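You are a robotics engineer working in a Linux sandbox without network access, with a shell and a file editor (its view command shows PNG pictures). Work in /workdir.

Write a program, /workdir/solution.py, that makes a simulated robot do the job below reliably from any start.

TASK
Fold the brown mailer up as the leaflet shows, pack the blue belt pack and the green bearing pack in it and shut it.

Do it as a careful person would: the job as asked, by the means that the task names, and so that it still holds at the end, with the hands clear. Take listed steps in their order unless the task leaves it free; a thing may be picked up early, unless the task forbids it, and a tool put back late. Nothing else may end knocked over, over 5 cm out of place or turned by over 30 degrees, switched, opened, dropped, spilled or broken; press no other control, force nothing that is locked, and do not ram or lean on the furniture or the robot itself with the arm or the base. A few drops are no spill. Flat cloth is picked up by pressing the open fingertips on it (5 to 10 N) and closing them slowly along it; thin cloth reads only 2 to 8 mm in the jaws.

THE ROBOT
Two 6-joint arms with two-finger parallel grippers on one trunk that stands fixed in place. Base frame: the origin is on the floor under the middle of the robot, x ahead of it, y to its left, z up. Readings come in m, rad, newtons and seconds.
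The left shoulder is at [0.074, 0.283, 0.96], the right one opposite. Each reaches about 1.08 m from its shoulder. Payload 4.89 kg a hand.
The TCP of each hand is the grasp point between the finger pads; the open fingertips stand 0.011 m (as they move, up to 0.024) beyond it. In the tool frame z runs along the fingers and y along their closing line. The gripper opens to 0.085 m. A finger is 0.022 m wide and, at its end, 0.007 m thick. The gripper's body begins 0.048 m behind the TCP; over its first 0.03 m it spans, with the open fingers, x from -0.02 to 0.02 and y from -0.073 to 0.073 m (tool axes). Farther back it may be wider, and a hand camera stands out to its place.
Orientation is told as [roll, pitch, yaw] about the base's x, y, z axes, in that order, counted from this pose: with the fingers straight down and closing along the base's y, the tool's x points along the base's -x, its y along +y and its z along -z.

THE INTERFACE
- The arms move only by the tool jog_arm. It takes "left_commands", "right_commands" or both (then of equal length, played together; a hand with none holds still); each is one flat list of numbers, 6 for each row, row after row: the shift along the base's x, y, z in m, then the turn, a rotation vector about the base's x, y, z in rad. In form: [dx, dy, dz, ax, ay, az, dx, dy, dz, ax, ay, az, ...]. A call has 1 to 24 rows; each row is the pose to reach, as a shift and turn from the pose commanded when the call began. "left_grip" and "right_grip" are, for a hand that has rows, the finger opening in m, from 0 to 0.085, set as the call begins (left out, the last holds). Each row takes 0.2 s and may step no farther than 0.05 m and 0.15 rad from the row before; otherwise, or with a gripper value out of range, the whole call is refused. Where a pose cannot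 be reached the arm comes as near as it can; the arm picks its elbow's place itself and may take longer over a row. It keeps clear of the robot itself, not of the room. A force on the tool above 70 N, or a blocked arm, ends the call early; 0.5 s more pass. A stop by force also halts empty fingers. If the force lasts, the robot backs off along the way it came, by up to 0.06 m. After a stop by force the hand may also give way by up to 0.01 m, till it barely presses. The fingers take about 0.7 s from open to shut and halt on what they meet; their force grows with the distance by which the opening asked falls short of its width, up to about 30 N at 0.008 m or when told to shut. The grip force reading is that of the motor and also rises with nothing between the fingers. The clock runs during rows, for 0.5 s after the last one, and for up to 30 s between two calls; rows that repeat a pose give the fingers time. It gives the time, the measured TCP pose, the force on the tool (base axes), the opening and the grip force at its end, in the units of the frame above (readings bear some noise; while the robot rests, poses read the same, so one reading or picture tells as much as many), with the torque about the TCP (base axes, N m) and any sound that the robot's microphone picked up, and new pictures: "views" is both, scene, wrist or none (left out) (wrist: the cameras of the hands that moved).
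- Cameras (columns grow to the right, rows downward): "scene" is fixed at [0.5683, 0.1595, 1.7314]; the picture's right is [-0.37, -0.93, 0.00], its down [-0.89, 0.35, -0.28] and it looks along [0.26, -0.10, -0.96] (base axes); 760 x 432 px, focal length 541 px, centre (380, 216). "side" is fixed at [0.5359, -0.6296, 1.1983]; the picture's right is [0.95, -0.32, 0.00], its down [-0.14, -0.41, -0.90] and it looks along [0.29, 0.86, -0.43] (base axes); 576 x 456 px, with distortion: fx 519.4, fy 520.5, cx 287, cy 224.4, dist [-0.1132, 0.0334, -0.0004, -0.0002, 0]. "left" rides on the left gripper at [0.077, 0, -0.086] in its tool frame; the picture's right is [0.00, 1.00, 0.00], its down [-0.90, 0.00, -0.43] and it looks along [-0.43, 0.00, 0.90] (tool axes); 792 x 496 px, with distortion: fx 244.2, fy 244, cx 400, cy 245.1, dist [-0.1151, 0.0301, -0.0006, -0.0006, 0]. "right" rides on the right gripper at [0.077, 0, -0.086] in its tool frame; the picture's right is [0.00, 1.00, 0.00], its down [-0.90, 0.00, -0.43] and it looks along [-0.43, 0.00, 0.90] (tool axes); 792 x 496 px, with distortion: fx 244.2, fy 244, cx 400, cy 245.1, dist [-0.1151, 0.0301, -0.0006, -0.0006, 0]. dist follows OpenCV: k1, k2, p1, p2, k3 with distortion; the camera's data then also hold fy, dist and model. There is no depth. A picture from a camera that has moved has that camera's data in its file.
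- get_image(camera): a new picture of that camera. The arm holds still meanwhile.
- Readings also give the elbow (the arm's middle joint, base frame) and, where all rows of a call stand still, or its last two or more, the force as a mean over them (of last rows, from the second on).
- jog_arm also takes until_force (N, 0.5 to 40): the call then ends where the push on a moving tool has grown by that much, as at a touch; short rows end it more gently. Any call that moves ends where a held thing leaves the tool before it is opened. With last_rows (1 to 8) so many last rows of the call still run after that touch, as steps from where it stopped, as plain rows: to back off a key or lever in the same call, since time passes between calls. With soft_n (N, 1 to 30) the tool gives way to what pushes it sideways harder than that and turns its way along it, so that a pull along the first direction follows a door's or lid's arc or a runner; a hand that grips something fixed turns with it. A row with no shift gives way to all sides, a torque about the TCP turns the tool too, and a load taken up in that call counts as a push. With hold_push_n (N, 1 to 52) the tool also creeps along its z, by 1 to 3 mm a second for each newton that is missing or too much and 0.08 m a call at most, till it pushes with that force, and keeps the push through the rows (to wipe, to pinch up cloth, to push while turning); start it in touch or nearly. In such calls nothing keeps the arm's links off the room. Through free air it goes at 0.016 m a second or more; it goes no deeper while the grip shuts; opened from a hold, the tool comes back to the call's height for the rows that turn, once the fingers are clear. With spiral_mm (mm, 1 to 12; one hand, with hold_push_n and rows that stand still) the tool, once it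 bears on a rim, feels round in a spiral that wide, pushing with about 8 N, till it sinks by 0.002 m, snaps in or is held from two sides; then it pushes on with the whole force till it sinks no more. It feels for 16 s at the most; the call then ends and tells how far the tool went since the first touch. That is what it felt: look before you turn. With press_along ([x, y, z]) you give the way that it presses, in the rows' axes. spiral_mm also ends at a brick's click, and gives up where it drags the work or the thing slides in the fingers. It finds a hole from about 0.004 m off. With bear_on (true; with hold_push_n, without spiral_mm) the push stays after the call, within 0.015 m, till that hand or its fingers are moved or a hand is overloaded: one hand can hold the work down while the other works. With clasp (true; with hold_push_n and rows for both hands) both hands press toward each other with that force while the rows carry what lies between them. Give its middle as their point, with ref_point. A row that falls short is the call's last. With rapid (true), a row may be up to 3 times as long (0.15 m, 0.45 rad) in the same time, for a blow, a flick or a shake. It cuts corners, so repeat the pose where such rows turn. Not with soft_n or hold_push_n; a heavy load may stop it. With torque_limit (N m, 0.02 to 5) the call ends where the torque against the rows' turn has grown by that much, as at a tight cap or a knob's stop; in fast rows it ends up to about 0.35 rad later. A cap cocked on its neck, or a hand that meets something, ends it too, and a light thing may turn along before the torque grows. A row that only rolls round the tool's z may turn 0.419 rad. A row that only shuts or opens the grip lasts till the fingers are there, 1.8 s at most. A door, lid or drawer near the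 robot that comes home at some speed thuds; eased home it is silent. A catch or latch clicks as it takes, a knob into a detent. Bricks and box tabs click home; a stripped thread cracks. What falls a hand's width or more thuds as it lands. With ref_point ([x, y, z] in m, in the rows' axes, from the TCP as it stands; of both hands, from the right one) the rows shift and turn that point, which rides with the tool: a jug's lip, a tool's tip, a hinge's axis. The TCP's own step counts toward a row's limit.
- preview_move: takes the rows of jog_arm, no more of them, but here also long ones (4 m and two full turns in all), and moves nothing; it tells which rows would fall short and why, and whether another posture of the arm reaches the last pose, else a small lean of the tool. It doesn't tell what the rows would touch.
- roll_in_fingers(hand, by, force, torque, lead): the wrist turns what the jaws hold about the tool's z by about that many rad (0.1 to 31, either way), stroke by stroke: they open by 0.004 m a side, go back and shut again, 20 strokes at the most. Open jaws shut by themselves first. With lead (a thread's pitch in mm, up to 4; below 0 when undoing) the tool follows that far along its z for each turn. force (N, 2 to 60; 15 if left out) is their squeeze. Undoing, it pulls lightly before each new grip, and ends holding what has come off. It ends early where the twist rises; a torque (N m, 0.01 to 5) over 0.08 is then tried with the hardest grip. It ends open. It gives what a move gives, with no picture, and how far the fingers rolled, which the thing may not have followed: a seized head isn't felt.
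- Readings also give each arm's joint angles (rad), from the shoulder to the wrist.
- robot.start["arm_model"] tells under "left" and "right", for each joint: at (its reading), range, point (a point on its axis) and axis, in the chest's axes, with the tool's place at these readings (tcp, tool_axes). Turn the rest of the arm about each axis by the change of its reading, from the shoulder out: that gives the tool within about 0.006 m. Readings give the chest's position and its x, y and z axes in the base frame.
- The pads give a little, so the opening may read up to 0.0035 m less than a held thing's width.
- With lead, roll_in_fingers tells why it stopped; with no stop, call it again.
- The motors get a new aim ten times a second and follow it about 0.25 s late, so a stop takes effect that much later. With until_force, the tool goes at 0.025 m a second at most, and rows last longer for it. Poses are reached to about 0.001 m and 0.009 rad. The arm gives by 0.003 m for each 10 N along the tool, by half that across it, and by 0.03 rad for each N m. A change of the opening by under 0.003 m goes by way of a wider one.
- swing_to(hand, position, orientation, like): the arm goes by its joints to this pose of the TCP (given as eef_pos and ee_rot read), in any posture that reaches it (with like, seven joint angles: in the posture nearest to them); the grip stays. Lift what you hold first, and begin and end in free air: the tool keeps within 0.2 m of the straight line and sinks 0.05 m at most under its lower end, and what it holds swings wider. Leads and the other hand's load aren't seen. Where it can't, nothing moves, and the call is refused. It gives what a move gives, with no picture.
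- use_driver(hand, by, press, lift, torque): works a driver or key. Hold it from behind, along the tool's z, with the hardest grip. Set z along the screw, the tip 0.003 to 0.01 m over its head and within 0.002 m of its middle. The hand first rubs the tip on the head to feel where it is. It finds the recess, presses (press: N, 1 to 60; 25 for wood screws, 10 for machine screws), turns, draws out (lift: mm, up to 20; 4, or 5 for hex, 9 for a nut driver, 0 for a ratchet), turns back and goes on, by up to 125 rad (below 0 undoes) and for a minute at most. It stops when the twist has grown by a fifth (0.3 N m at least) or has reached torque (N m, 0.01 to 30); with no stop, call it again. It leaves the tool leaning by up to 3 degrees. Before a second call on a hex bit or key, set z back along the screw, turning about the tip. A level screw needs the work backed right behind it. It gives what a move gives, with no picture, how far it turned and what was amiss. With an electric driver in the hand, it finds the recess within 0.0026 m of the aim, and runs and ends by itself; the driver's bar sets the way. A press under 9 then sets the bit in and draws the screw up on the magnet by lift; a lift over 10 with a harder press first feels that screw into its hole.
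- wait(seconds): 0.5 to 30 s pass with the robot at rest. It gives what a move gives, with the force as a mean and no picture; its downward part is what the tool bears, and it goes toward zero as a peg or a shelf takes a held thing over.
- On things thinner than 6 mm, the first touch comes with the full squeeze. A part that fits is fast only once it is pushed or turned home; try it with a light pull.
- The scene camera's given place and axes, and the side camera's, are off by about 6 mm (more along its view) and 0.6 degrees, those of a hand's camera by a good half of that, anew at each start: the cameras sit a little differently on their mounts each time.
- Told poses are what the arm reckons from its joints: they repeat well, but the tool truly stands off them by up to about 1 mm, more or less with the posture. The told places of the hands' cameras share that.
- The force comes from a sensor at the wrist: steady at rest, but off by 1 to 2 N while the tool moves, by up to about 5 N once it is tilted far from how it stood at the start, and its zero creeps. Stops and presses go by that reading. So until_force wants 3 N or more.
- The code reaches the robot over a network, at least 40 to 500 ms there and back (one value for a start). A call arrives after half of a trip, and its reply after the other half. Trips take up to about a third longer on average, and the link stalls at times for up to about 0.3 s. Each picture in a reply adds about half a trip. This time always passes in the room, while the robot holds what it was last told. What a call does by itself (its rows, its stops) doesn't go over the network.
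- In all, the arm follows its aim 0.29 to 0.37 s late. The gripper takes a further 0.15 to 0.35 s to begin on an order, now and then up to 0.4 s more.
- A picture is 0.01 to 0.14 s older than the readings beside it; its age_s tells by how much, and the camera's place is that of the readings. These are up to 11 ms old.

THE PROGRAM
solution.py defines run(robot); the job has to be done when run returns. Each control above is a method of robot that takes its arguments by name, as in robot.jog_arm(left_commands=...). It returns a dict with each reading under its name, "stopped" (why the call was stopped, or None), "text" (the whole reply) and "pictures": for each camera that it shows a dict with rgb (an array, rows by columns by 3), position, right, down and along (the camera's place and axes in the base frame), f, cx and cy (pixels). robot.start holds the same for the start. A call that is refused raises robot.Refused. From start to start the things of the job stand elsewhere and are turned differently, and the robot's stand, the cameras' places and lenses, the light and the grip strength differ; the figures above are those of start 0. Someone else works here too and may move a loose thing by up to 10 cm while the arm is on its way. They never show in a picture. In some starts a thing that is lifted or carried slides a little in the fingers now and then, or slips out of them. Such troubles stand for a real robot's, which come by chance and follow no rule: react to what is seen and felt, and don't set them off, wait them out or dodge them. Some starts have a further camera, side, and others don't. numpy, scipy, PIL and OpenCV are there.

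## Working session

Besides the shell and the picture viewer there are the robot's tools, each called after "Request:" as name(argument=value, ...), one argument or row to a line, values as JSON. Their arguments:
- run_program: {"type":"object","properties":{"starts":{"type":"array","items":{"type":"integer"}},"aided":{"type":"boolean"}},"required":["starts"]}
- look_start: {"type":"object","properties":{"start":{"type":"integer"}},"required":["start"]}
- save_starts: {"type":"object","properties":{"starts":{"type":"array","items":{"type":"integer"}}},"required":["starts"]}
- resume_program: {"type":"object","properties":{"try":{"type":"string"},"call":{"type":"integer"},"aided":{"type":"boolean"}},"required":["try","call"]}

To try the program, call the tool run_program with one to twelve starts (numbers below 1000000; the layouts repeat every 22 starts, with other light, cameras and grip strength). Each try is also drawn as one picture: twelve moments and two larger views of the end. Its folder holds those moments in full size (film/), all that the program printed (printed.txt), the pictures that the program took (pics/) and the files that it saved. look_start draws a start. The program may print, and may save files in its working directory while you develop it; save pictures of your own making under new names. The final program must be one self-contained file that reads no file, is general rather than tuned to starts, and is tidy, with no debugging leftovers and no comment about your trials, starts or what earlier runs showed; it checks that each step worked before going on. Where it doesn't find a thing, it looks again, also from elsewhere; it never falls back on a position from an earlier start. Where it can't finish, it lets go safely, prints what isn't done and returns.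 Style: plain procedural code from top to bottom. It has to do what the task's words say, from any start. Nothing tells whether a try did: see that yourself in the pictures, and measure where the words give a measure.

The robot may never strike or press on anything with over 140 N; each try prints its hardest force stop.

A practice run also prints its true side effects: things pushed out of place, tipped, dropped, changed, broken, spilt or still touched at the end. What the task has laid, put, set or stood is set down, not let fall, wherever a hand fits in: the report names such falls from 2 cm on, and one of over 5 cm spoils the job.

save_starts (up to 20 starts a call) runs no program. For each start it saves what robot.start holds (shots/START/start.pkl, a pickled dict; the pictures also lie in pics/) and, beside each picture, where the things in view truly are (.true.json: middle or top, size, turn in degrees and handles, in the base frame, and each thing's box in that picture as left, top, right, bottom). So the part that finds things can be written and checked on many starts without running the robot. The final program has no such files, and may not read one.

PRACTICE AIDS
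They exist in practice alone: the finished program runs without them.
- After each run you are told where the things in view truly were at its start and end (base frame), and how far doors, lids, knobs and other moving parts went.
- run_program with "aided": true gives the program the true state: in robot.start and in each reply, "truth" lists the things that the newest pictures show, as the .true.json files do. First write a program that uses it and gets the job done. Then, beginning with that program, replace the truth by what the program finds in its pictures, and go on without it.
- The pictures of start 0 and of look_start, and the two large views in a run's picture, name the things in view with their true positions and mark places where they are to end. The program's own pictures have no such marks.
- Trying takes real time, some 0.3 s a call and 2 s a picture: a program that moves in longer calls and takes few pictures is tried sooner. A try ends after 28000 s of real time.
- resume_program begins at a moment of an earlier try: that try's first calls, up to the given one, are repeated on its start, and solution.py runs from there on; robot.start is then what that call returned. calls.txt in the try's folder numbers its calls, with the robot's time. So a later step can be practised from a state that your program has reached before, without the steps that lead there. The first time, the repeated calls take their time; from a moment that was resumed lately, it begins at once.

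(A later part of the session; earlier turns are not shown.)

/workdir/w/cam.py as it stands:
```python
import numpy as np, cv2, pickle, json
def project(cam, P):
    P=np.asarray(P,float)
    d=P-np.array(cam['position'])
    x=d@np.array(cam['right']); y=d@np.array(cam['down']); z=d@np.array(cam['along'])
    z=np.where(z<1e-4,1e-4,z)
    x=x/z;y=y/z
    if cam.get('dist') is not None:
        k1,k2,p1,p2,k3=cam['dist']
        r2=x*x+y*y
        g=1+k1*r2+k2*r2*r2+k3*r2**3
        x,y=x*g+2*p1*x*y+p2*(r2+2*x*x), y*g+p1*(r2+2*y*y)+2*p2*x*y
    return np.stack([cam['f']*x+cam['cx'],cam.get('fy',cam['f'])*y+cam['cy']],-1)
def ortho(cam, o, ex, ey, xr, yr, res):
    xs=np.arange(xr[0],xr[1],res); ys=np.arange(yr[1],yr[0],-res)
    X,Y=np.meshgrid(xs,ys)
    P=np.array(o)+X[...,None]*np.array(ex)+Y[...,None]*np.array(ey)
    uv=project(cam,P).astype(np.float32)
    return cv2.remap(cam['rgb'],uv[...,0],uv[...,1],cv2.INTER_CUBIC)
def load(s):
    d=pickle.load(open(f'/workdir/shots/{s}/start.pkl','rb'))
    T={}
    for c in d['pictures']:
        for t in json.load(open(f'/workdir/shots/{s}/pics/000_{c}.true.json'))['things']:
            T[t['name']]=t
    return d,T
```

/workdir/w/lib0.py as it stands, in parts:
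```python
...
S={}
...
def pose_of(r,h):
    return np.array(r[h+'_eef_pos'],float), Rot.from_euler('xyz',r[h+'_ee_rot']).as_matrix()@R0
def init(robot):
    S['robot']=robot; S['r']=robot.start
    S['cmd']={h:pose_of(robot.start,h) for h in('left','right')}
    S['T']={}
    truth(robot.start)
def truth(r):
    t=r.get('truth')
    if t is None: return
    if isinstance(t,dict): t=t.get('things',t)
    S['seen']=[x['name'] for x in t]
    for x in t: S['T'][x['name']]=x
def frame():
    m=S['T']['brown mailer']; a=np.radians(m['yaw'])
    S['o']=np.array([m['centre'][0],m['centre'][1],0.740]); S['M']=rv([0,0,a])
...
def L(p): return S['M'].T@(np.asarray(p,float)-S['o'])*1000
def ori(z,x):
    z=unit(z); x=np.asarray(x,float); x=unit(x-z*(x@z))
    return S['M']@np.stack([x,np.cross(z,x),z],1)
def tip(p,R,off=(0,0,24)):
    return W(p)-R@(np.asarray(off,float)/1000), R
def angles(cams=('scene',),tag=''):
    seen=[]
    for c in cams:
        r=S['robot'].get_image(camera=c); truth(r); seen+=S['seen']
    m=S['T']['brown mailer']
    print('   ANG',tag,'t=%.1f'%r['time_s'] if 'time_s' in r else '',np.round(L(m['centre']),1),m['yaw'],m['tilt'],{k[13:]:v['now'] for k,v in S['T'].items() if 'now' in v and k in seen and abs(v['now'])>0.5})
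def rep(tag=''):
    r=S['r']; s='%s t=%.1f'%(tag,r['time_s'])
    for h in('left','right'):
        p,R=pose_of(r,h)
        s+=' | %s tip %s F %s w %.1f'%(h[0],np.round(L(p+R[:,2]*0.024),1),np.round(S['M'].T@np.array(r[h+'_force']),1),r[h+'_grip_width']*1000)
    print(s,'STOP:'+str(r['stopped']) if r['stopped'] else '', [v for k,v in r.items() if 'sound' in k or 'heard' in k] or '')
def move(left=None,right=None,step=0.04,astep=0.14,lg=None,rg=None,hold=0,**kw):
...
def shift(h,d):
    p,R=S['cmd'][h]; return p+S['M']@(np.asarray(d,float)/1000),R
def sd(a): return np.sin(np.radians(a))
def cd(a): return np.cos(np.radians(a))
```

```bash
cd /workdir; ls runs runs/003_start3 runs/003_start3/*/; head -c 5500 runs/003_start3/printed.txt; head -5 runs/003_start3/calls.txt | cut -c1-300
```

```text
runs:
003_start3

runs/003_start3:
calls.txt
film
film.png
pics
printed.txt
solution.py

runs/003_start3/film/:
00_0s.png
01_6s.png
02_12s.png
03_18s.png
04_23s.png
05_24s.png
06_32s.png
07_33s.png
08_35s.png
09_56s.png
10_57s.png
11_57s.png

runs/003_start3/pics/:
000_left.json
000_left.png
000_right.json
000_right.png
000_scene.json
000_scene.png
000_side.json
000_side.png
018_scene.json
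018_scene.png
021_scene.json
021_scene.png
027_scene.json
027_scene.png
029_scene.json
029_scene.png
030_side.json
030_side.png
031_right.json
031_right.png
032_left.json
032_left.png
035_scene.json
035_scene.png
<class 'list'> ['stopped', 'text', 'time_s', 'left_eef_pos', 'left_ee_rot', 'left_force', 'left_ft_torque', 'left_grip_width', 'left_grip_force', 'left_joint angles', 'left_elbow', 'right_eef_pos', 'right_ee_rot', 'right_force', 'right_ft_torque', 'right_grip_width', 'right_grip_force', 'right_joint angles', 'right_elbow', 'chest position', 'chest axes', 'truth', 'pictures', 'arm_model']
above t=2.7 | l tip [-50.3  -0.8  60.1] F [-0.8 -1.3 -0.1] w 0.0 | r tip [  60.  -135.1   59.3] F [ 0.4  0.7 -0.6] w 0.0  
time_s: 2.7
left_eef_pos: [0.7443, 0.1122, 0.8209]
left_ee_rot: [-0.52, 0.004, 0.002]
left_force: [-1.3, 0.8, -0.1]
left_ft_torque: [-0.11, -0.14, 0.11]
left_grip_width: 0.0
left_grip_force: 21.6
left_joint angles: [0.077, 0.752, 0.0, 1.489, 2.285, 1.052, 0.091]
left_elbow: [0.3488, 0.391, 1.27]
right_eef_pos: [0.6099, -0.01, 0.8233]
right_ee_rot: [-0.002, 0.002, -0.002]
right_force: [0.7, -0.4, -0.6]
right_ft_torque: [0.06, 0.1, 0.03]
right_grip_width: 0.0
right_grip_force: 31.9
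right_joint angles: [0.445, 0.651, 0.0, 1.555, 2.204, 1.573, 0.447]
right_elbow: [0.289, -0.3031, 1.298]
left joints allow a turn about the tool's z of: [3.142, -2.967]
right joints allow a turn about the tool's z of: [2.618, -3.491]
chest position: [0.0001, 0.0, 0.96]
chest axes: [[1.0, 0.0, 0.0], [0.0, 1.0, 0.0], [0.0, 0.0, 1.0]]
['stopped', 'text', 'time_s', 'left_eef_pos', 'left_ee_rot', 'left_force', 'left_ft_torque', 'left_grip_width', 'left_grip_force', 'left_joint angles', 'left_elbow', 'right_eef_pos', 'right_ee_rot', 'right_force', 'right_ft_torque', 'right_grip_width', 'right_grip_force', 'right_joint angles', 'right_elbow', "left joints allow a turn about the tool's z of", "right joints allow a turn about the tool's z of", 'chest position', 'chest axes', 'truth', 'pictures']
touch t=6.1 | l tip [-50.3  -0.6   4.9] F [-0.1 -0.3  1.2] w 0.0 | r tip [  60.3 -134.9   59.5] F [-0.1  0.2  0.2] w 0.0 STOP:stopped in row 2 (left hand): the force on the tool changed by as much as was asked; the commanded pose now lies on the row's line, as far along as the tool got 
time_s: 6.1
left_eef_pos: [0.7444, 0.1123, 0.7657]
left_ee_rot: [-0.522, 0.002, 0.002]
left_force: [-0.3, 0.1, 1.2]
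left_ft_torque: [0.0, -0.09, 0.07]
left_grip_width: 0.0
left_grip_force: 21.4
left_joint angles: [0.077, 0.838, 0.0, 1.504, 2.384, 1.051, 0.091]
left_elbow: [0.3739, 0.3891, 1.2438]
right_eef_pos: [0.6101, -0.0103, 0.8235]
right_ee_rot: [-0.002, 0.0, -0.002]
right_force: [0.2, 0.1, 0.2]
right_ft_torque: [-0.01, 0.02, 0.01]
right_grip_width: 0.0
right_grip_force: 32.8
right_joint angles: [0.443, 0.651, 0.0, 1.555, 2.204, 1.571, 0.445]
right_elbow: [0.289, -0.3031, 1.298]
left joints allow a turn about the tool's z of: [3.142, -2.967]
chest position: [0.0001, 0.0, 0.96]
chest axes: [[1.0, 0.0, 0.0], [0.0, 1.0, 0.0], [0.0, 0.0, 1.0]]
stopped in row 2 (left hand): the force on the tool changed by as much as was asked; the commanded pose now lies on the row's line, as far along as the tool got
press t=7.5 | l tip [-50.3  -0.6   4.7] F [-0.1 -0.7  2.6] w 0.0 | r tip [  60.3 -134.9   59.6] F [-0.1  0.3  0. ] w 0.0  
rtouch t=11.0 | l tip [-50.4  -0.7   4.9] F [-0.1 -0.5  0.7] w 0.0 | r tip [  60.8 -132.3   -0.1] F [-0.1  0.4  1.3] w 0.0 STOP:stopped in row 2 (right hand): the force on the tool changed by as much as was asked; the commanded pose now lies on the row's line, as far along as the tool got 
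still t=12.4 | l tip [-50.4  -0.7   4.9] F [-0.3 -1.4  0.4] w 0.0 | r tip [  60.8 -132.4   -0.1] F [-0.1 -0.1  0.6] w 0.0  
low t=13.7 | l tip [-50.3  -0.7   4.9] F [-0.6 -1.4  0.6] w 0.0 | r tip [  59.5 -129.7    0.5] F [0.4 0.3 0.3] w 0.0  
push t=15.1 | l tip [-50.3  -0.7   4.9] F [-0.3 -1.1  0.6] w 0.0 | r tip [  59.2 -126.8    0.8] F [ 0.5  0.5 -0.4] w 0.0  
push t=16.5 | l tip [-50.3  -0.7   4.9] F [-0.4 -0.8  0.7] w 0.0 | r tip [  59.8 -126.3    0.8] F [ 0.3  0.3 -0.7] w 0.0  
push t=17.9 | l tip [-50.3  -0.7   4.9] F [-0.3 -0.8  0.5] w 0.0 | r tip [  59.1 -125.6    0.7] F [ 0.3 -0.3  0.1] w 0.0  
push t=19.3 | l tip [-50.4  -0.6   4.9] F [-0.3 -0.4  0.3] w 0.0 | r tip [  59.4 -124.2    0.6] F [-0.1 -0.4  0.2] w 0.0  
push t=20.7 | l tip [-50.4  -0.7   4.9] F [-0.2 -1.1  0.4] w 0.0 | r tip [  59.2 -123.     1. ] F [ 0.3 -0.   0.3] w 0.0  
arc5 t=22.1 | l tip [-50.4  -0.7   4.9] F [-0.1 -1.1  0.4] w 0.0 | r tip [  59.4 -122.9    5. ] F [0.  0.2 0. ] w 0.0  
arc10 t=23.5 | l tip [-50.4  -0.7   4.9] F [-0.2 -1.2  0.9] w 0.0 | r tip [  59.1 -123.     9.6] F [ 0.2 -0.1 -0.1] w 0.0  
   ANG   [0. 2. 1.] -89.0 0 {}
arc20 t=25.1 | l tip [-50.4  -0.7   5. ] F [-0.4 -1.2  0.2] w 0.0 | r tip [  59.5 -120.1   18.1] F [ 0.4 -0.5 -0.6] w 0.0  
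arc30 t=26.5 | l tip [-50.3  -0.7   4.9] F [-0.2 -1.3  0.5] w 0.0 | r tip [  59.5 -115.2   25.7] F [ 0.4  0.4 -0.6] w 0.0  
   ANG   [0. 2. 1.] -89.0 0 {}
arc45 t=28.3 | l tip [-50.4  -0.7   4.9] F [-0.7 -1.5  0.3] w 0.0 | r tip [  59.9 -107.3   36. ] F [0.6 0.4 0.2] w 0.0  
arc60 t=29.7 | l tip [-50.3  -0.7   4.9] F [-0.2 -1.   0.1] w 0.0 | r tip [ 59.3 -95.6  44.1] F [ 0.7 -0.2 -0.9] w 0.0  
arc75 t=31.1 | l tip [-50.3  -0.7   4.9] F [ 0.1 -1.   0.4] w 0.0 | r tip [ 59.3 -82.   49. ] F [-0.1 -0.1 -0.1] w 0.0  
arc90 t=32.5 | l tip [-50.3  -0.7   4.9] F [-0.1 -1.3  0.4] w 0.0 | r tip [ 59.3 -67.7  50.7] F [ 0.8  1.  -0.4] w 0.0  
   ANG   [0. 2. 1.] -89.0 0 {}
back t=34.4 | l tip [-50.3  -0.6   5. ] F [-0.7 -1.2  0.2] w 0.0 | r tip [  59.3 -117.6   51.1] F [ 0.5  0.2 -0.3] w 0.0  
   ANG   [0. 2. 1.] -89.0 0 {}
   A1 2.7 s jog_arm
2 6.1 s jog_arm
3 7.5 s jog_arm
4 11.0 s jog_arm
5 12.4 s jog_arm
```

View /workdir/runs/003_start3/film.png

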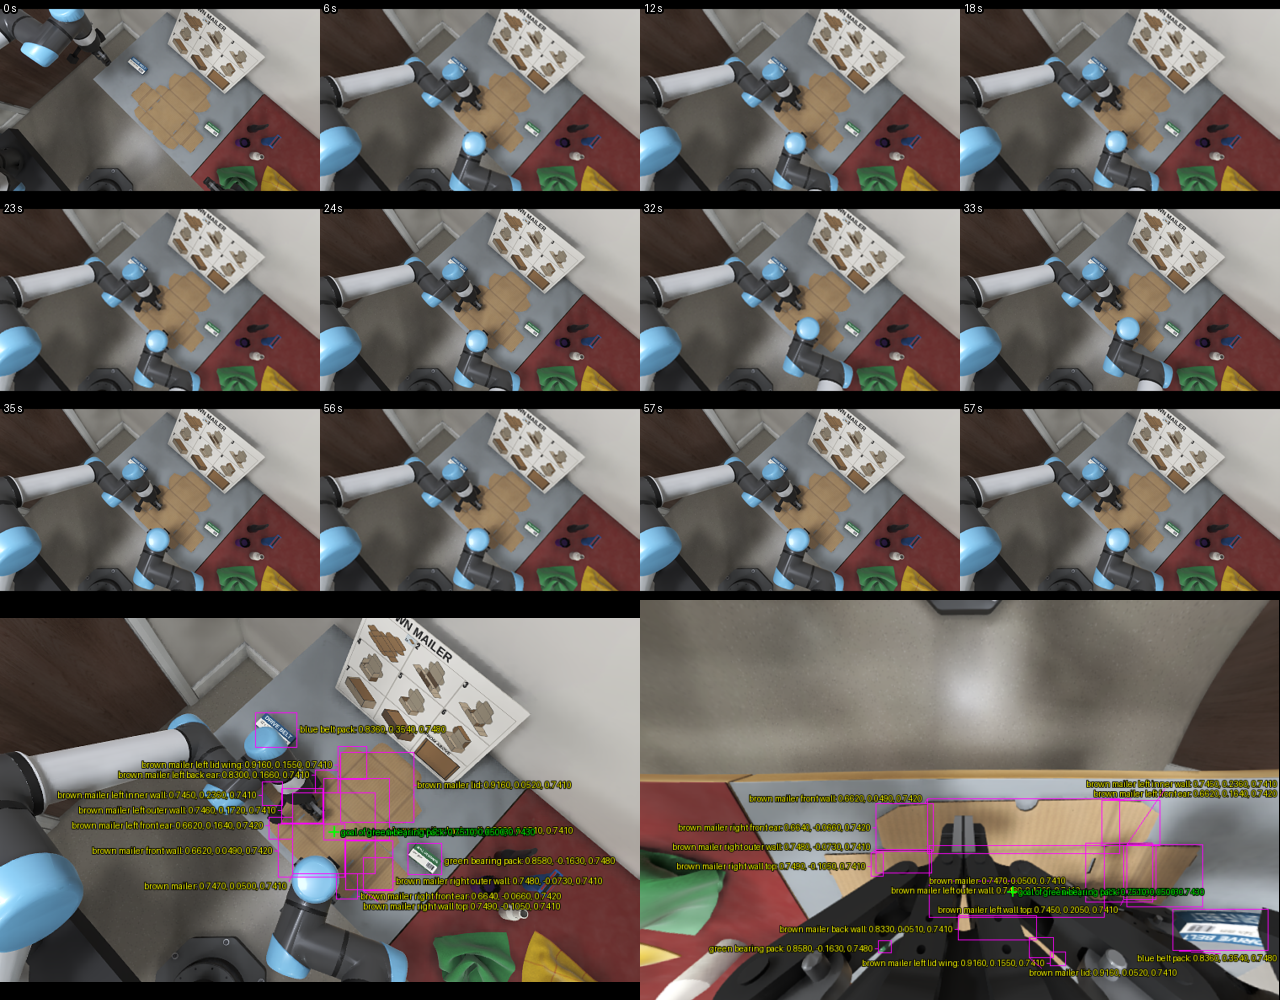

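```bash
cd /workdir; cat >> w/lib0.py <<'EOF'
import builtins
LOG=open('log.txt','w')
def print(*a):
    builtins.print(*a,file=LOG); LOG.flush()
def snap(c,name):
    r=S['robot'].get_image(camera=c); truth(r)
    cv2.imwrite(name+'.png',r['pictures'][c]['rgb'][...,::-1])
def bear(h,n=15):
    move(**{h:shift(h,[0,0,0])},hold=5,hold_push_n=n,bear_on=True,press_along=[0,0,-1])
    print(S['r']['text'].split('\n')[-1])
    S['cmd'][h]=pose_of(S['r'],h)
EOF
cat > w/e2.py <<'EOF'
def run(robot):
    init(robot); frame()
    RL=ori([sd(30),0,-cd(30)],[0,-1,0])
    RR=ori([0,0,-1],[0,-1,0])
    r=move(left=tip([-40,0,20],RL),right=tip([60,-135,20],RR),lg=0,rg=0); rep('above')
    r=move(left=tip([-40,0,0],RL),until_force=6); rep('touch')
    bear('left'); rep('press')
    move(right=tip([60,-130,1],RR),hold=2); rep('low')
    for y in (-127,-126,-125,-124,-123,-122):
        move(right=tip([60,y,1],RR),hold=2); rep('push')
    for a in (5,10,20,30,45,60,75,90):
        rr=54.5
        move(right=tip([60,-56.5-rr*cd(a)-11,1+rr*sd(a)*0.85],RR),hold=2); rep('arc%d'%a)
        if a in(10,30,90): angles(('right',))
    angles(('scene','side','right','left'))
    move(right=shift('right',[0,-70,0]),hold=2); rep('back'); angles(('right',))
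    robot.wait(seconds=20); angles(('right',))
    move(right=[shift('right',[0,0,-30]),tip([60,-55,30],RR)],hold=2,step=0.02); rep('over'); angles(('right',))
    move(right=shift('right',[0,-80,0]),hold=2); rep('back'); angles(('right',))
    robot.wait(seconds=20); angles(('right',))
    move(right=tip([60,-40,25],RR),hold=2,step=0.02); rep('over'); angles(('right',))
    move(right=shift('right',[0,-80,0]),hold=2); rep('back'); angles(('right',))
    robot.wait(seconds=20); angles(('right',))
    move(left=shift('left',[0,0,130]))
    move(left=tip([-80,0,130],ori([0,0,-1],[0,-1,0])),right=tip([90,-30,170],ori([-1,0,-1],[0,0,1]))); rep('view')
    snap('right','a'); snap('side','b')
EOF
cat w/lib0.py w/e2.py > solution.py
```

```text
(no output)
```

Request:
run_program(
  starts=[3],
  aided=true,
)

```text
start 3: the program ran to its end; ended at 109 s after 45 calls; force stops 0; side effects: none; picture: runs/004_start3/film.png
truly, at the start (base frame, m): brown mailer middle [0.745, 0.05, 0.741], turned -90.0 degrees; blue belt pack middle [0.836, 0.354, 0.748], turned -87.0 degrees; brown mailer inside top [0.749, 0.05, 0.743], turned -90.0 degrees; green bearing pack middle [0.858, -0.163, 0.748], turned -85.0 degrees; green cloth middle [0.738, -0.399, 0.755], its own corners [[0.784, -0.355, 0.741], [0.672, -0.386, 0.741], [0.655, -0.457, 0.741], [0.863, -0.426, 0.741]], 30% lying open; brown mailer left inner wall middle [0.745, 0.236, 0.741], turned to 0.0 degrees (shut 90.0, open 0.0); brown mailer right inner wall middle [0.746, -0.137, 0.741], turned to 0.0 degrees (shut 90.0, open 0.0); brown mailer left wall top middle [0.745, 0.205, 0.741], turned to 0.0 degrees (shut 90.0, open 0.0); brown mailer right wall top middle [0.746, -0.105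, 0.741], turned to 0.0 degrees (shut 90.0, open 0.0); purple dusting nozzle middle [0.902, -0.305, 0.779], turned -90.0 degrees; brown mailer left outer wall middle [0.745, 0.172, 0.741], turned to -0.0 degrees (shut 90.0, open 0.0); brown mailer right front ear middle [0.661, -0.065, 0.741], turned to -0.0 degrees (shut 90.0, open 0.0); brown mailer left front ear middle [0.661, 0.164, 0.741], turned to -0.0 degrees (shut 90.0, open 0.0); brown mailer right outer wall middle [0.746, -0.073, 0.741], turned to -0.0 degrees (shut 90.0, open 0.0); white narrow nozzle middle [0.902, -0.395, 0.782], turned -90.0 degrees; brown mailer left back ear middle [0.829, 0.165, 0.741], turned to 0.0 degrees (shut 90.0, open 0.0)
truly, at the end (base frame, m): brown mailer middle [0.747, 0.05, 0.742], turned -89.0 degrees; blue belt pack middle [0.836, 0.354, 0.748], turned -87.0 degrees; brown mailer inside top [0.751, 0.05, 0.743], turned -89.0 degrees; green bearing pack middle [0.858, -0.163, 0.748], turned -85.0 degrees; brown mailer left outer wall middle [0.745, 0.172, 0.742], turned to 0.0 degrees (shut 90.0, open 0.0); brown mailer left wall top middle [0.744, 0.205, 0.742], turned to -0.0 degrees (shut 90.0, open 0.0); brown mailer left front ear middle [0.661, 0.163, 0.742], turned to 0.0 degrees (shut 90.0, open 0.0); brown mailer left back ear middle [0.829, 0.166, 0.742], turned to 0.0 degrees (shut 90.0, open 0.0); brown mailer left inner wall middle [0.744, 0.237, 0.742], turned to -0.0 degrees (shut 90.0, open 0.0); brown mailer front wall middle [0.662, 0.048, 0.742], turned to 0.4 degrees (shut 90.0, open 0.0); brown mailer back wall middle [0.833, 0.051, 0.742], turned to 0.0 degrees (shut 90.0, open 0.0); brown mailer right outer wall middle [0.749, -0.073, 0.742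], turned to 0.0 degrees (shut 90.0, open 0.0); brown mailer right front ear middle [0.665, -0.066, 0.742], turned to 0.0 degrees (shut 90.0, open 0.0); brown mailer right wall top middle [0.749, -0.105, 0.742], turned to -0.0 degrees (shut 90.0, open 0.0); brown mailer right inner wall middle [0.75, -0.137, 0.742], turned to -0.0 degrees (shut 90.0, open 0.0); brown mailer right back ear middle [0.833, -0.064, 0.742], turned to 0.0 degrees (shut 90.0, open 0.0)
truly, parts that move: brown mailer left inner wall turns from 90 (shut) to 0 (open) degrees: 0 at the start, 0 to 0 on the way, -0 at the end; brown mailer right inner wall turns from 90 (shut) to 0 (open) degrees: 0 at the start, 0 to 0 on the way, -0 at the end; brown mailer left wall top turns from 90 (shut) to 0 (open) degrees: 0 at the start, 0 to 0 on the way, -0 at the end; brown mailer right wall top turns from 90 (shut) to 0 (open) degrees: 0 at the start, 0 to 0 on the way, -0 at the end; brown mailer left outer wall turns from 90 (shut) to 0 (open) degrees: -0 at the start, -0 to -0 on the way, 0 at the end; brown mailer right front ear turns from 90 (shut) to 0 (open) degrees: -0 at the start, -0 to -0 on the way, 0 at the end; brown mailer left front ear turns from 90 (shut) to 0 (open) degrees: -0 at the start, -0 to -0 on the way, 0 at the end; brown mailer right outer wall turns from 90 (shut) to 0 (open) degrees: -0 at the start, -0 to -0 on the way, 0 at the end
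```

```bash
cd /workdir; d=$(ls -d runs/* | tail -1); echo $d; cut -c1-220 $d/log.txt
```

```text
runs/004_start3
above t=2.7 | l tip [-39.9  -1.1  20. ] F [-1.  -1.2  0. ] w 0.0 | r tip [  59.4 -134.6   19.8] F [ 0.4  0.6 -0.8] w 0.0  
touch t=4.5 | l tip [-40.6   0.1   4.8] F [ 0.2 -0.4  0.9] w 0.0 | r tip [  59.7 -134.8   19.4] F [ 0.5  0.1 -0.7] w 0.0 STOP:stopped in row 1 (left hand): the force on the tool changed by as much as was asked; the comma
chest axes: [[1.0, 0.0, 0.0005], [0.0, 1.0, 0.0001], [-0.0005, -0.0001, 1.0]]
press t=6.4 | l tip [-40.7   0.1   3.5] F [ 0.2 -4.5 15.4] w 0.0 | r tip [  59.8 -135.    19.7] F [ 0.1  0.1 -0.2] w 0.0  
low t=7.9 | l tip [-40.6   0.1   3.6] F [-0.5 -4.4 15.7] w 0.0 | r tip [  59.8 -130.1    1. ] F [ 0.3  0.5 -0.1] w 0.0  
push t=9.3 | l tip [-40.6   0.2   3.5] F [-0.1 -4.5 15.9] w 0.0 | r tip [  60.  -127.9    1.2] F [-0.2  0.1 -0.5] w 0.0  
push t=10.7 | l tip [-40.6   0.2   3.5] F [-0.5 -4.5 15.3] w 0.0 | r tip [  59.8 -126.5    0.3] F [-0.2 -0.3  0.4] w 0.0  
push t=12.1 | l tip [-40.6   0.2   3.5] F [-0.3 -4.3 15.5] w 0.0 | r tip [  60.  -125.3    1.1] F [-0.3 -0.1  0.3] w 0.0  
push t=13.4 | l tip [-40.6   0.3   3.6] F [-0.4 -4.2 15.3] w 0.0 | r tip [  59.8 -124.7    1.2] F [-1.  -2.1  0.4] w 0.0  
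push t=14.8 | l tip [-40.6   0.4   3.6] F [-0.3 -3.6 15.1] w 0.0 | r tip [  59.9 -124.4    1.2] F [ 0.3 -4.   1.9] w 0.0  
push t=16.2 | l tip [-40.9   0.8   3.6] F [-1.3 -2.4 14.4] w 0.0 | r tip [  60.  -123.3    0.9] F [-0.1 -3.1 -0.1] w 0.0  
arc5 t=17.6 | l tip [-40.6   1.    3.5] F [-1.3 -1.9 14.6] w 0.0 | r tip [  60.3 -123.     4.4] F [ 0.1 -2.5 -0.9] w 0.0  
arc10 t=19.0 | l tip [-40.6   1.2   3.5] F [-1.1 -1.3 14.1] w 0.0 | r tip [  60.5 -122.     7.9] F [ 0.8 -2.9  0.6] w 0.0  
   ANG   [0. 2. 1.] -89.0 0 {'front wall': 5.4}
arc20 t=20.7 | l tip [-40.7   1.3   3.5] F [-1.3 -1.6 14.7] w 0.0 | r tip [  59.8 -118.3   16.7] F [ 0.5  0.2 -0.2] w 0.0  
arc30 t=22.1 | l tip [-40.7   1.3   3.5] F [-1.  -0.9 14.3] w 0.0 | r tip [  59.4 -114.9   23.4] F [0. 0. 0.] w 0.0  
   ANG   [0. 2. 1.] -89.0 0 {}
arc45 t=23.8 | l tip [-40.7   1.3   3.5] F [-0.9 -1.1 14.5] w 0.0 | r tip [  60.  -105.9   33.6] F [0.1 0.5 0. ] w 0.0  
arc60 t=25.1 | l tip [-40.7   1.3   3.5] F [-0.5 -1.  14.2] w 0.0 | r tip [ 59.6 -94.9  40.9] F [ 0.6 -0.6 -0.2] w 0.0  
arc75 t=26.5 | l tip [-40.7   1.3   3.5] F [-1.  -1.4 14.5] w 0.0 | r tip [ 59.8 -81.7  45.2] F [ 0.3  0.2 -0.5] w 0.0  
arc90 t=27.9 | l tip [-40.7   1.3   3.5] F [-0.8 -1.5 14.7] w 0.0 | r tip [ 59.4 -67.8  47.1] F [ 0.4  0.3 -0.5] w 0.0  
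   ANG   [0. 2. 1.] -89.0 0 {}
   ANG   [0. 2. 1.] -89.0 0 {}
back t=31.1 | l tip [-40.7   1.3   3.5] F [-1.2 -1.5 14.3] w 0.0 | r tip [  59.5 -137.5   47.4] F [-0.2  0.3  0.6] w 0.0  
   ANG   [0. 2. 1.] -89.0 0 {}
   ANG   [0. 2. 1.] -89.0 0 {}
over t=55.0 | l tip [-40.6   1.3   3.5] F [-0.6 -1.6 14.1] w 0.0 | r tip [ 59.1 -55.3  29.9] F [ 0.1  0.2 -0.6] w 0.0  
   ANG   [0. 2. 1.] -89.0 0 {}
back t=56.9 | l tip [-40.5   1.3   3.4] F [-0.  -1.5 16.8] w 0.0 | r tip [  59.6 -135.1   30. ] F [-0.1  0.5 -0.2] w 0.0  
   ANG   [0. 2. 1.] -89.0 0 {}
   ANG   [0. 2. 1.] -89.0 0 {}
over t=80.4 | l tip [-40.5   1.3   3.5] F [ 0.3 -0.4 14.6] w 0.0 | r tip [ 59.4 -40.   25.2] F [0.4 0.5 0.4] w 0.0  
   ANG   [0. 2. 1.] -89.0 0 {}
back t=82.3 | l tip [-40.6   1.3   3.4] F [-0.4 -0.8 15.9] w 0.0 | r tip [  59.4 -120.2   25.3] F [ 0.1  0.7 -0.6] w 0.0  
   ANG   [0. 2. 1.] -89.0 0 {}
   ANG   [0. 2. 1.] -89.0 0 {}
view t=108.6 | l tip [-80.   -0.1 122.5] F [ 0.   0.6 -0.4] w 0.0 | r tip [ 89.7 -29.6 170.3] F [ 0.7 -0.3  0.2] w 0.0  
```

```bash
cd /workdir; python3 -c "
import cv2,numpy as np
d='runs/004_start3/'
a=cv2.imread(d+'a.png');b=cv2.imread(d+'b.png')
cv2.imwrite('w/v.png',np.hstack([a,cv2.resize(b,(626,496))]))"
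```

```text
(no output)
```

View /workdir/w/v.png

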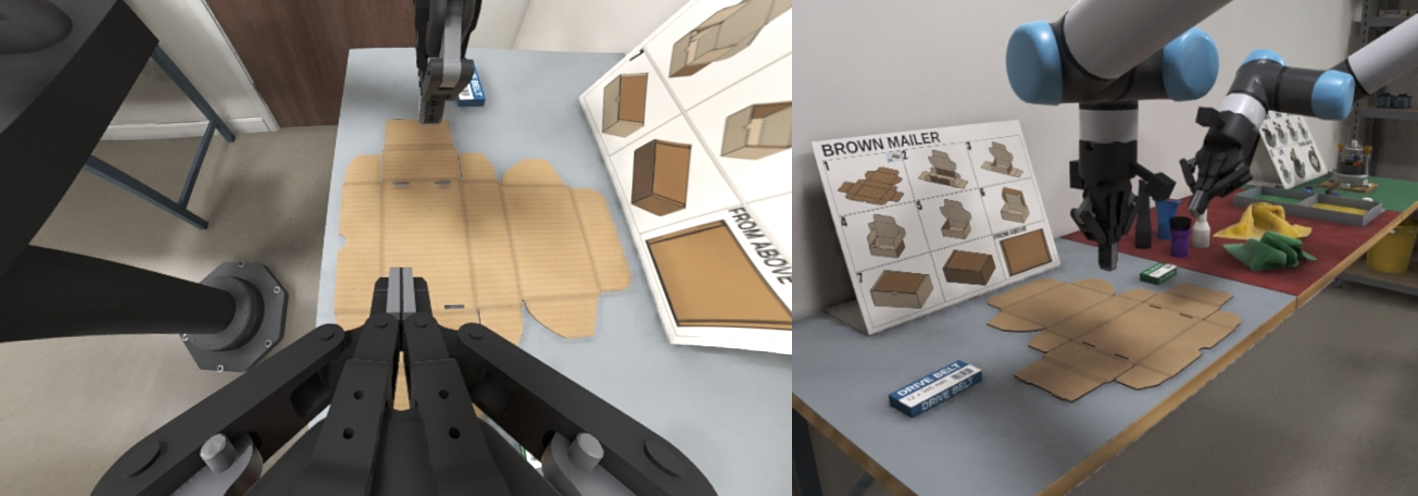

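```bash
cd /workdir; cat >> w/lib0.py <<'EOF'
def rep(tag='',hands=('left','right')):
    r=S['r']; s='%s t=%.0f'%(tag,r['time_s'])
    for h in hands:
        p,R=pose_of(r,h)
        s+=' %s%s F%s'%(h[0].upper(),np.round(L(p+R[:,2]*0.024),1).tolist(),np.round(S['M'].T@np.array(r[h+'_force']),1).tolist())
        if r[h+'_grip_width']>0.0003: s+=' w%.1f'%(r[h+'_grip_width']*1000)
    print(s.replace(', ',' '),'STOP:'+str(r['stopped'])[:60] if r['stopped'] else '', [v for k,v in r.items() if 'sound' in k or 'heard' in k] or '')
def short(k): return ''.join(w[0] for w in k[13:].split()).replace('llw','LW').replace('rlw','RW')
def angles(cams=('scene',),tag=''):
    seen=[]
    for c in cams:
        r=S['robot'].get_image(camera=c); truth(r); seen+=S['seen']
    m=S['T']['brown mailer']
    print('   A',tag,np.round(L(m['centre'])).tolist(),m['yaw'],m['tilt'],' '.join('%s=%.1f'%(short(k),v['now']) for k,v in S['T'].items() if 'now' in v and k in seen and abs(v['now'])>0.5))
def bear(h,n=15):
    move(**{h:shift(h,[0,0,0])},hold=5,hold_push_n=n,bear_on=True,press_along=[0,0,-1])
    S['cmd'][h]=pose_of(S['r'],h)
def sync(h): S['cmd'][h]=pose_of(S['r'],h)
def tipnow(h):
    p,R=pose_of(S['r'],h); return L(p+R[:,2]*0.024)
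EOF
cat > w/e3.py <<'EOF'
def run(robot):
    init(robot); frame()
    R=('right',)
    RL=ori([sd(30),0,-cd(30)],[0,-1,0])
    RR=ori([0,0,-1],[0,-1,0])
    r=move(left=tip([15,20,15],RL),right=tip([30,-132,15],RR),lg=0,rg=0)
    r=move(left=tip([15,20,0],RL),until_force=6); rep('touch')
    bear('left',28); rep('press')
    move(right=tip([30,-130,1],RR),hold=1)
    move(right=tip([30,-120,1],RR),until_force=3,step=0.002); rep('edge')
    y0=tipnow('right')[1]
    move(right=tip([30,y0-1,-2.5],RR),hold=1); rep('down',R)
    move(right=tip([30,y0+2.5,-2.5],RR),hold=1); rep('in')
    for a in (3,6,10,15,20,30,45,60,75,90):
        rr=55
        move(right=tip([30,y0+57.5-rr*cd(a),-1+rr*sd(a)*0.9],RR),hold=2); rep('arc%d'%a,R)
        if a in(6,10,20,30,90): angles(R)
    move(right=shift('right',[0,-70,0]),hold=2); rep('back'); angles(R)
    robot.wait(seconds=20); angles(R)
    move(right=[shift('right',[0,0,-30]),tip([30,-55,30],RR)],hold=2,step=0.02); rep('over'); angles(R)
    move(right=shift('right',[0,-80,0]),hold=2); angles(R)
    robot.wait(seconds=20); angles(R)
    move(right=tip([30,-40,25],RR),hold=2,step=0.02); rep('over'); angles(R)
    move(right=shift('right',[0,-80,0]),hold=2); angles(R)
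    robot.wait(seconds=20); angles(R)
EOF
cat w/lib0.py w/e3.py > solution.py
cat > lg <<'EOF'
#!/bin/bash
d=$(ls -d /workdir/runs/* | tail -1); echo $d; cut -c1-240 $d/log.txt; cut -c1-300 $d/printed.txt | tail -12
EOF
chmod +x lg
```

```text
(no output)
```

Request:
run_program(
  starts=[3],
  aided=true,
)

```text
start 3: the program ran to its end; ended at 102 s after 38 calls; force stops 0; side effects: mailer is still touched; picture: runs/005_start3/film.png
truly, at the start (base frame, m): brown mailer middle [0.745, 0.05, 0.741], turned -90.0 degrees; blue belt pack middle [0.836, 0.354, 0.748], turned -87.0 degrees; brown mailer inside top [0.749, 0.05, 0.743], turned -90.0 degrees; green bearing pack middle [0.858, -0.163, 0.748], turned -85.0 degrees; green cloth middle [0.738, -0.399, 0.755], its own corners [[0.784, -0.355, 0.741], [0.672, -0.386, 0.741], [0.655, -0.457, 0.741], [0.863, -0.426, 0.741]], 30% lying open; brown mailer left inner wall middle [0.745, 0.236, 0.741], turned to 0.0 degrees (shut 90.0, open 0.0); brown mailer right inner wall middle [0.746, -0.137, 0.741], turned to 0.0 degrees (shut 90.0, open 0.0); brown mailer left wall top middle [0.745, 0.205, 0.741], turned to 0.0 degrees (shut 90.0, open 0.0); brown mailer right wall top middle [0.746, -0.105, 0.741], turned to 0.0 degrees (shut 90.0, open 0.0); purple dusting nozzle middle [0.902, -0.305, 0.779], turned -90.0 degrees; brown mailer left outer wall middle [0.745, 0.172, 0.741], turned to -0.0 degrees (shut 90.0, open 0.0); brown mailer right front ear middle [0.661, -0.065, 0.741], turned to -0.0 degrees (shut 90.0, open 0.0); brown mailer left front ear middle [0.661, 0.164, 0.741], turned to -0.0 degrees (shut 90.0, open 0.0); brown mailer right outer wall middle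 [0.746, -0.073, 0.741], turned to -0.0 degrees (shut 90.0, open 0.0); white narrow nozzle middle [0.902, -0.395, 0.782], turned -90.0 degrees; brown mailer left back ear middle [0.829, 0.165, 0.741], turned to 0.0 degrees (shut 90.0, open 0.0)
truly, at the end (base frame, m): brown mailer middle [0.747, 0.05, 0.741], turned -90.0 degrees; blue belt pack middle [0.836, 0.354, 0.748], turned -87.0 degrees; brown mailer inside top [0.751, 0.05, 0.743], turned -90.0 degrees; green bearing pack middle [0.858, -0.163, 0.748], turned -85.0 degrees; brown mailer front wall middle [0.662, 0.049, 0.742], turned to 0.0 degrees (shut 90.0, open 0.0); brown mailer back wall middle [0.833, 0.05, 0.741], turned to 0.0 degrees (shut 90.0, open 0.0); brown mailer right front ear middle [0.664, -0.066, 0.742], turned to 0.0 degrees (shut 90.0, open 0.0); brown mailer right outer wall middle [0.748, -0.073, 0.742], turned to 0.2 degrees (shut 90.0, open 0.0); brown mailer left outer wall middle [0.746, 0.172, 0.742], turned to 0.0 degrees (shut 90.0, open 0.0); brown mailer right back ear middle [0.832, -0.065, 0.742], turned to 0.0 degrees (shut 90.0, open 0.0); brown mailer left back ear middle [0.83, 0.165, 0.742], turned to 0.0 degrees (shut 90.0, open 0.0); brown mailer lid middle [0.917, 0.051, 0.742], turned to -0.0 degrees (shut 90.0, open 0.0); brown mailer right wall top middle [0.748, -0.105, 0.742], turned to -0.0 degrees (shut 90.0, open 0.0); brown mailer left front ear middle [0.662, 0.164, 0.742], turned to 0.0 degrees (shut 90.0, open 0.0); brown mailer left wall top middle [0.746, 0.204, 0.742], turned to -0.0 degrees (shut 90.0, open 0.0); brown mailer right lid wing middle [0.918, -0.053, 0.742], turned to 0.0 degrees (shut 90.0, open 0.0)
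truly, parts that move: brown mailer left inner wall turns from 90 (shut) to 0 (open) degrees: 0 at the start, 0 to 0 on the way, 0 at the end; brown mailer right inner wall turns from 90 (shut) to 0 (open) degrees: 0 at the start, 0 to 0 on the way, -0 at the end; brown mailer left wall top turns from 90 (shut) to 0 (open) degrees: 0 at the start, 0 to 0 on the way, -0 at the end; brown mailer right wall top turns from 90 (shut) to 0 (open) degrees: 0 at the start, 0 to 0 on the way, -0 at the end; brown mailer left outer wall turns from 90 (shut) to 0 (open) degrees: -0 at the start, -0 to -0 on the way, 0 at the end; brown mailer right front ear turns from 90 (shut) to 0 (open) degrees: -0 at the start, -0 to -0 on the way, 0 at the end; brown mailer left front ear turns from 90 (shut) to 0 (open) degrees: -0 at the start, -0 to -0 on the way, 0 at the end; brown mailer right outer wall turns from 90 (shut) to 0 (open) degrees: -0 at the start, -0 to 0.3 on the way, 0.2 at the end
```

```bash
/workdir/lg
```

```text
/workdir/runs/005_start3
touch t=5 L[14.8 19.3 4.8] F[-0.0 -1.0 2.1] R[29.9 -131.8 14.8] F[0.1 0.2 -0.4] STOP:stopped in row 1 (left hand): the force on the tool changed  
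press t=7 L[14.9 19.6 3.5] F[-1.5 -9.2 28.3] R[29.7 -132.5 15.6] F[-0.2 0.0 0.0]  
edge t=10 L[14.6 20.6 3.4] F[-1.0 -7.4 28.1] R[29.3 -124.3 1.5] F[0.0 0.3 -0.1] STOP:stopped in row 5 (right hand): the force on the tool changed 
down t=11 R[30.0 -125.6 -0.1] F[-0.6 0.5 5.0]  
in t=12 L[14.7 20.6 3.5] F[-0.8 -6.2 27.1] R[30.0 -124.2 -0.1] F[-0.7 -5.9 6.5]  
arc3 t=13 R[30.1 -124.0 0.6] F[-1.7 -3.3 0.0]  
arc6 t=15 R[30.3 -123.9 2.7] F[0.6 -4.4 -1.4]  
   A  [0.0, 1.0, 1.0] -90.0 0 fw=3.0
arc10 t=16 R[30.3 -123.5 5.8] F[0.3 -4.5 -1.8]  
   A  [0.0, 1.0, 1.0] -90.0 0 fw=5.9
arc15 t=18 R[30.5 -122.8 9.9] F[0.2 -5.2 -1.6]  
arc20 t=19 R[30.8 -122.2 13.4] F[-0.3 -5.7 -2.4]  
   A  [0.0, 1.0, 1.0] -90.0 0 fw=11.2
arc30 t=22 R[30.9 -114.4 23.1] F[-0.0 -0.1 0.3]  
   A  [0.0, 2.0, 1.0] -90.0 0 
arc45 t=24 R[30.6 -105.5 33.6] F[0.2 0.5 -0.2]  
arc60 t=25 R[30.6 -94.3 41.4] F[-0.0 -0.7 -0.6]  
arc75 t=26 R[30.8 -80.9 45.8] F[0.4 -0.2 -0.4]  
arc90 t=28 R[30.2 -67.1 47.8] F[0.0 0.3 -0.6]  
   A  [0.0, 2.0, 1.0] -90.0 0 
back t=30 L[14.8 21.1 3.5] F[-0.6 -4.4 27.2] R[30.8 -137.2 47.7] F[0.4 0.5 -0.5]  
   A  [0.0, 2.0, 1.0] -90.0 0 
   A  [0.0, 2.0, 1.0] -90.0 0 
over t=54 L[14.8 21.3 3.5] F[-0.4 -4.3 27.1] R[30.9 -55.5 29.1] F[0.4 -0.6 -0.5]  
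   A  [0.0, 2.0, 1.0] -90.0 0 
   A  [0.0, 2.0, 1.0] -90.0 0 
   A  [0.0, 2.0, 1.0] -90.0 0 
over t=79 L[14.8 21.5 3.5] F[-0.3 -4.7 27.3] R[30.9 -40.5 24.2] F[0.5 0.5 0.0]  
   A  [0.0, 2.0, 1.0] -90.0 0 
   A  [0.0, 2.0, 1.0] -90.0 0 
   A  [0.0, 2.0, 1.0] -90.0 0 
```

```bash
cd /workdir/w; python3 -c "
from cam import *
ims=[]
for s in (3,0,21,16,9,12):
    d,T=load(s)
    im=np.ascontiguousarray(ortho(d['pictures']['scene'],[0,0,0.74],[0,-1,0],[1,0,0],(-.7,.45),(0.1,1.3),0.0025))
    for x in np.arange(0.2,1.3,0.1):
        v=int(round((1.3-x)/0.0025)); cv2.line(im,(0,v),(12,v),(255,255,0)); cv2.putText(im,'%.1f'%x,(14,v+4),0,0.35,(255,255,0))
    for y in np.arange(-0.4,0.7,0.1):
        u=int(round((0.7-y)/0.0025)); cv2.line(im,(u,0),(u,12),(255,255,0)); cv2.putText(im,'%.1f'%y,(u-10,24),0,0.35,(255,255,0))
    ims.append(im)
cv2.imwrite('v.png',np.vstack([np.hstack(ims[:3]),np.hstack(ims[3:])])[...,::-1])
"
```

```text
(no output)
```

View /workdir/w/v.png

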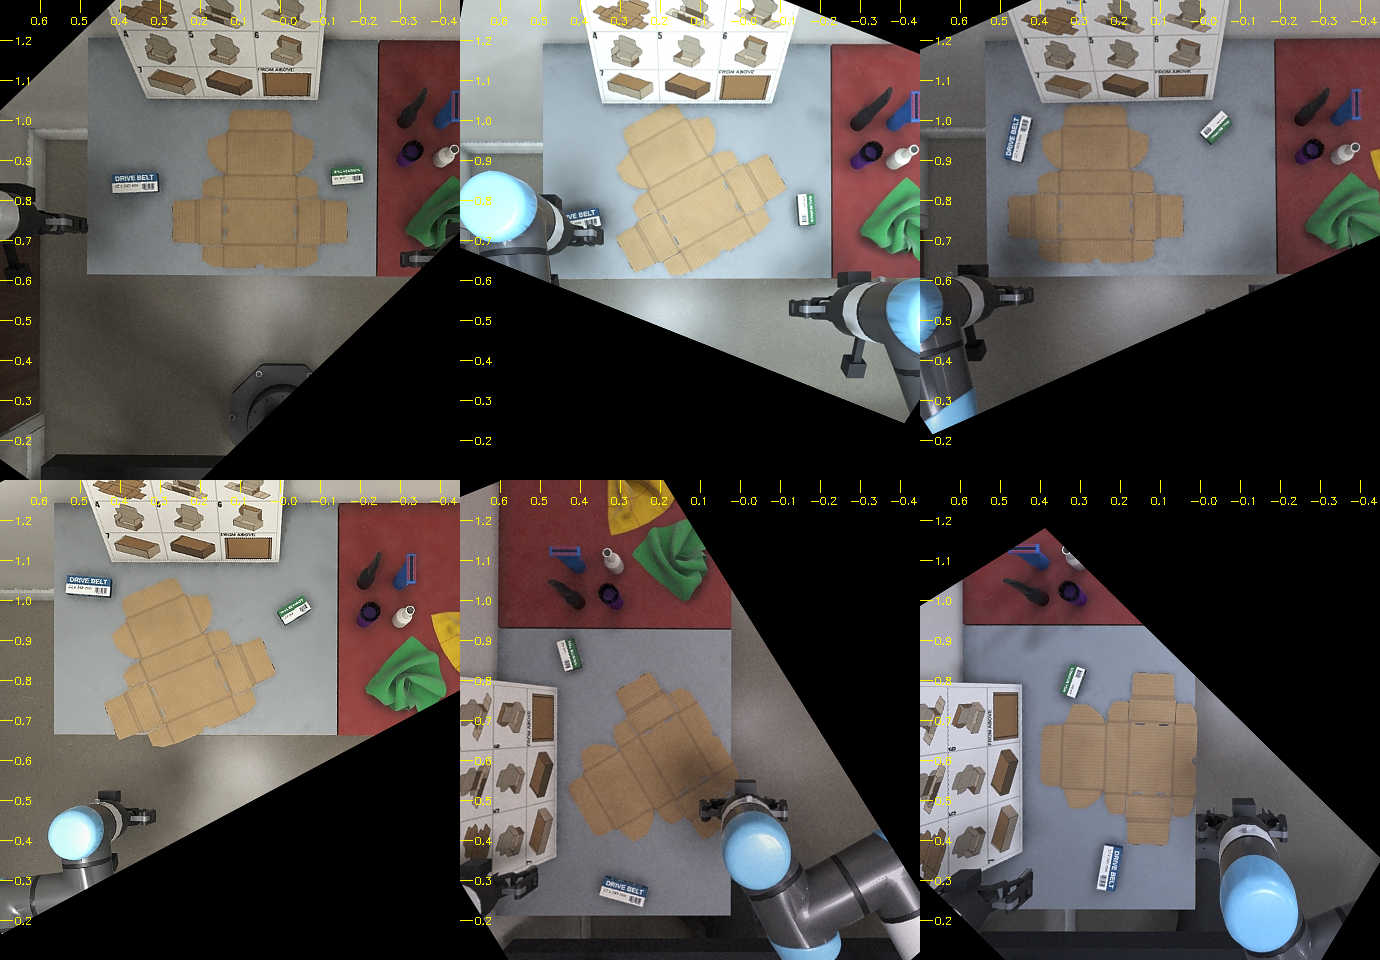

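```bash
cd /workdir; cat > w/e4.py <<'EOF'
def run(robot):
    init(robot); frame()
    R=('right',)
    RL=ori([sd(30),0,-cd(30)],[0,-1,0])
    RR=ori([0,sd(45),-cd(45)],[0,-1,0])
    r=move(left=tip([0,30,15],RL),right=tip([30,-260,15],RR),lg=0,rg=0)
    r=move(left=tip([0,30,0],RL),until_force=6); rep('touch')
    move(left=shift('left',[0,0,-3]),hold=1); rep('press')
    move(left=shift('left',[0,-50,0]),step=0.01); rep('drag')
    move(left=shift('left',[0,-55,0]),step=0.01); rep('drag')
    angles(('left','right')); frame()
    move(left=shift('left',[0,0,-2]),hold=1); rep('press')
    RR=ori([0,sd(45),-cd(45)],[0,-1,0])
    off=(-11,0,24)
    def at(a,rr=42): return tip([40,-56.5-rr*cd(a),1.5+rr*sd(a)],RR,off)
    move(right=[tip([40,-160,-25],RR,off),at(-35)],hold=1); rep('under')
    cur=-35
    for top in (0,20,40,60,90,110,130,150):
        for a in range(max(-20,top-20),top+1,10):
            move(right=[at(b) for b in range(cur,a,10)]+[at(a)],hold=3); cur=a; rep('arc%d'%a,R)
            angles(R)
        move(right=[at(b) for b in range(cur,-30,-15)],hold=2); cur=list(range(cur,-30,-15))[-1]; angles(R,'released')
        if top in (90,130):
            robot.wait(seconds=20); angles(R,'20s')
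    rep('end')
EOF
cat w/lib0.py w/e4.py > solution.py
```

```text
(no output)
```

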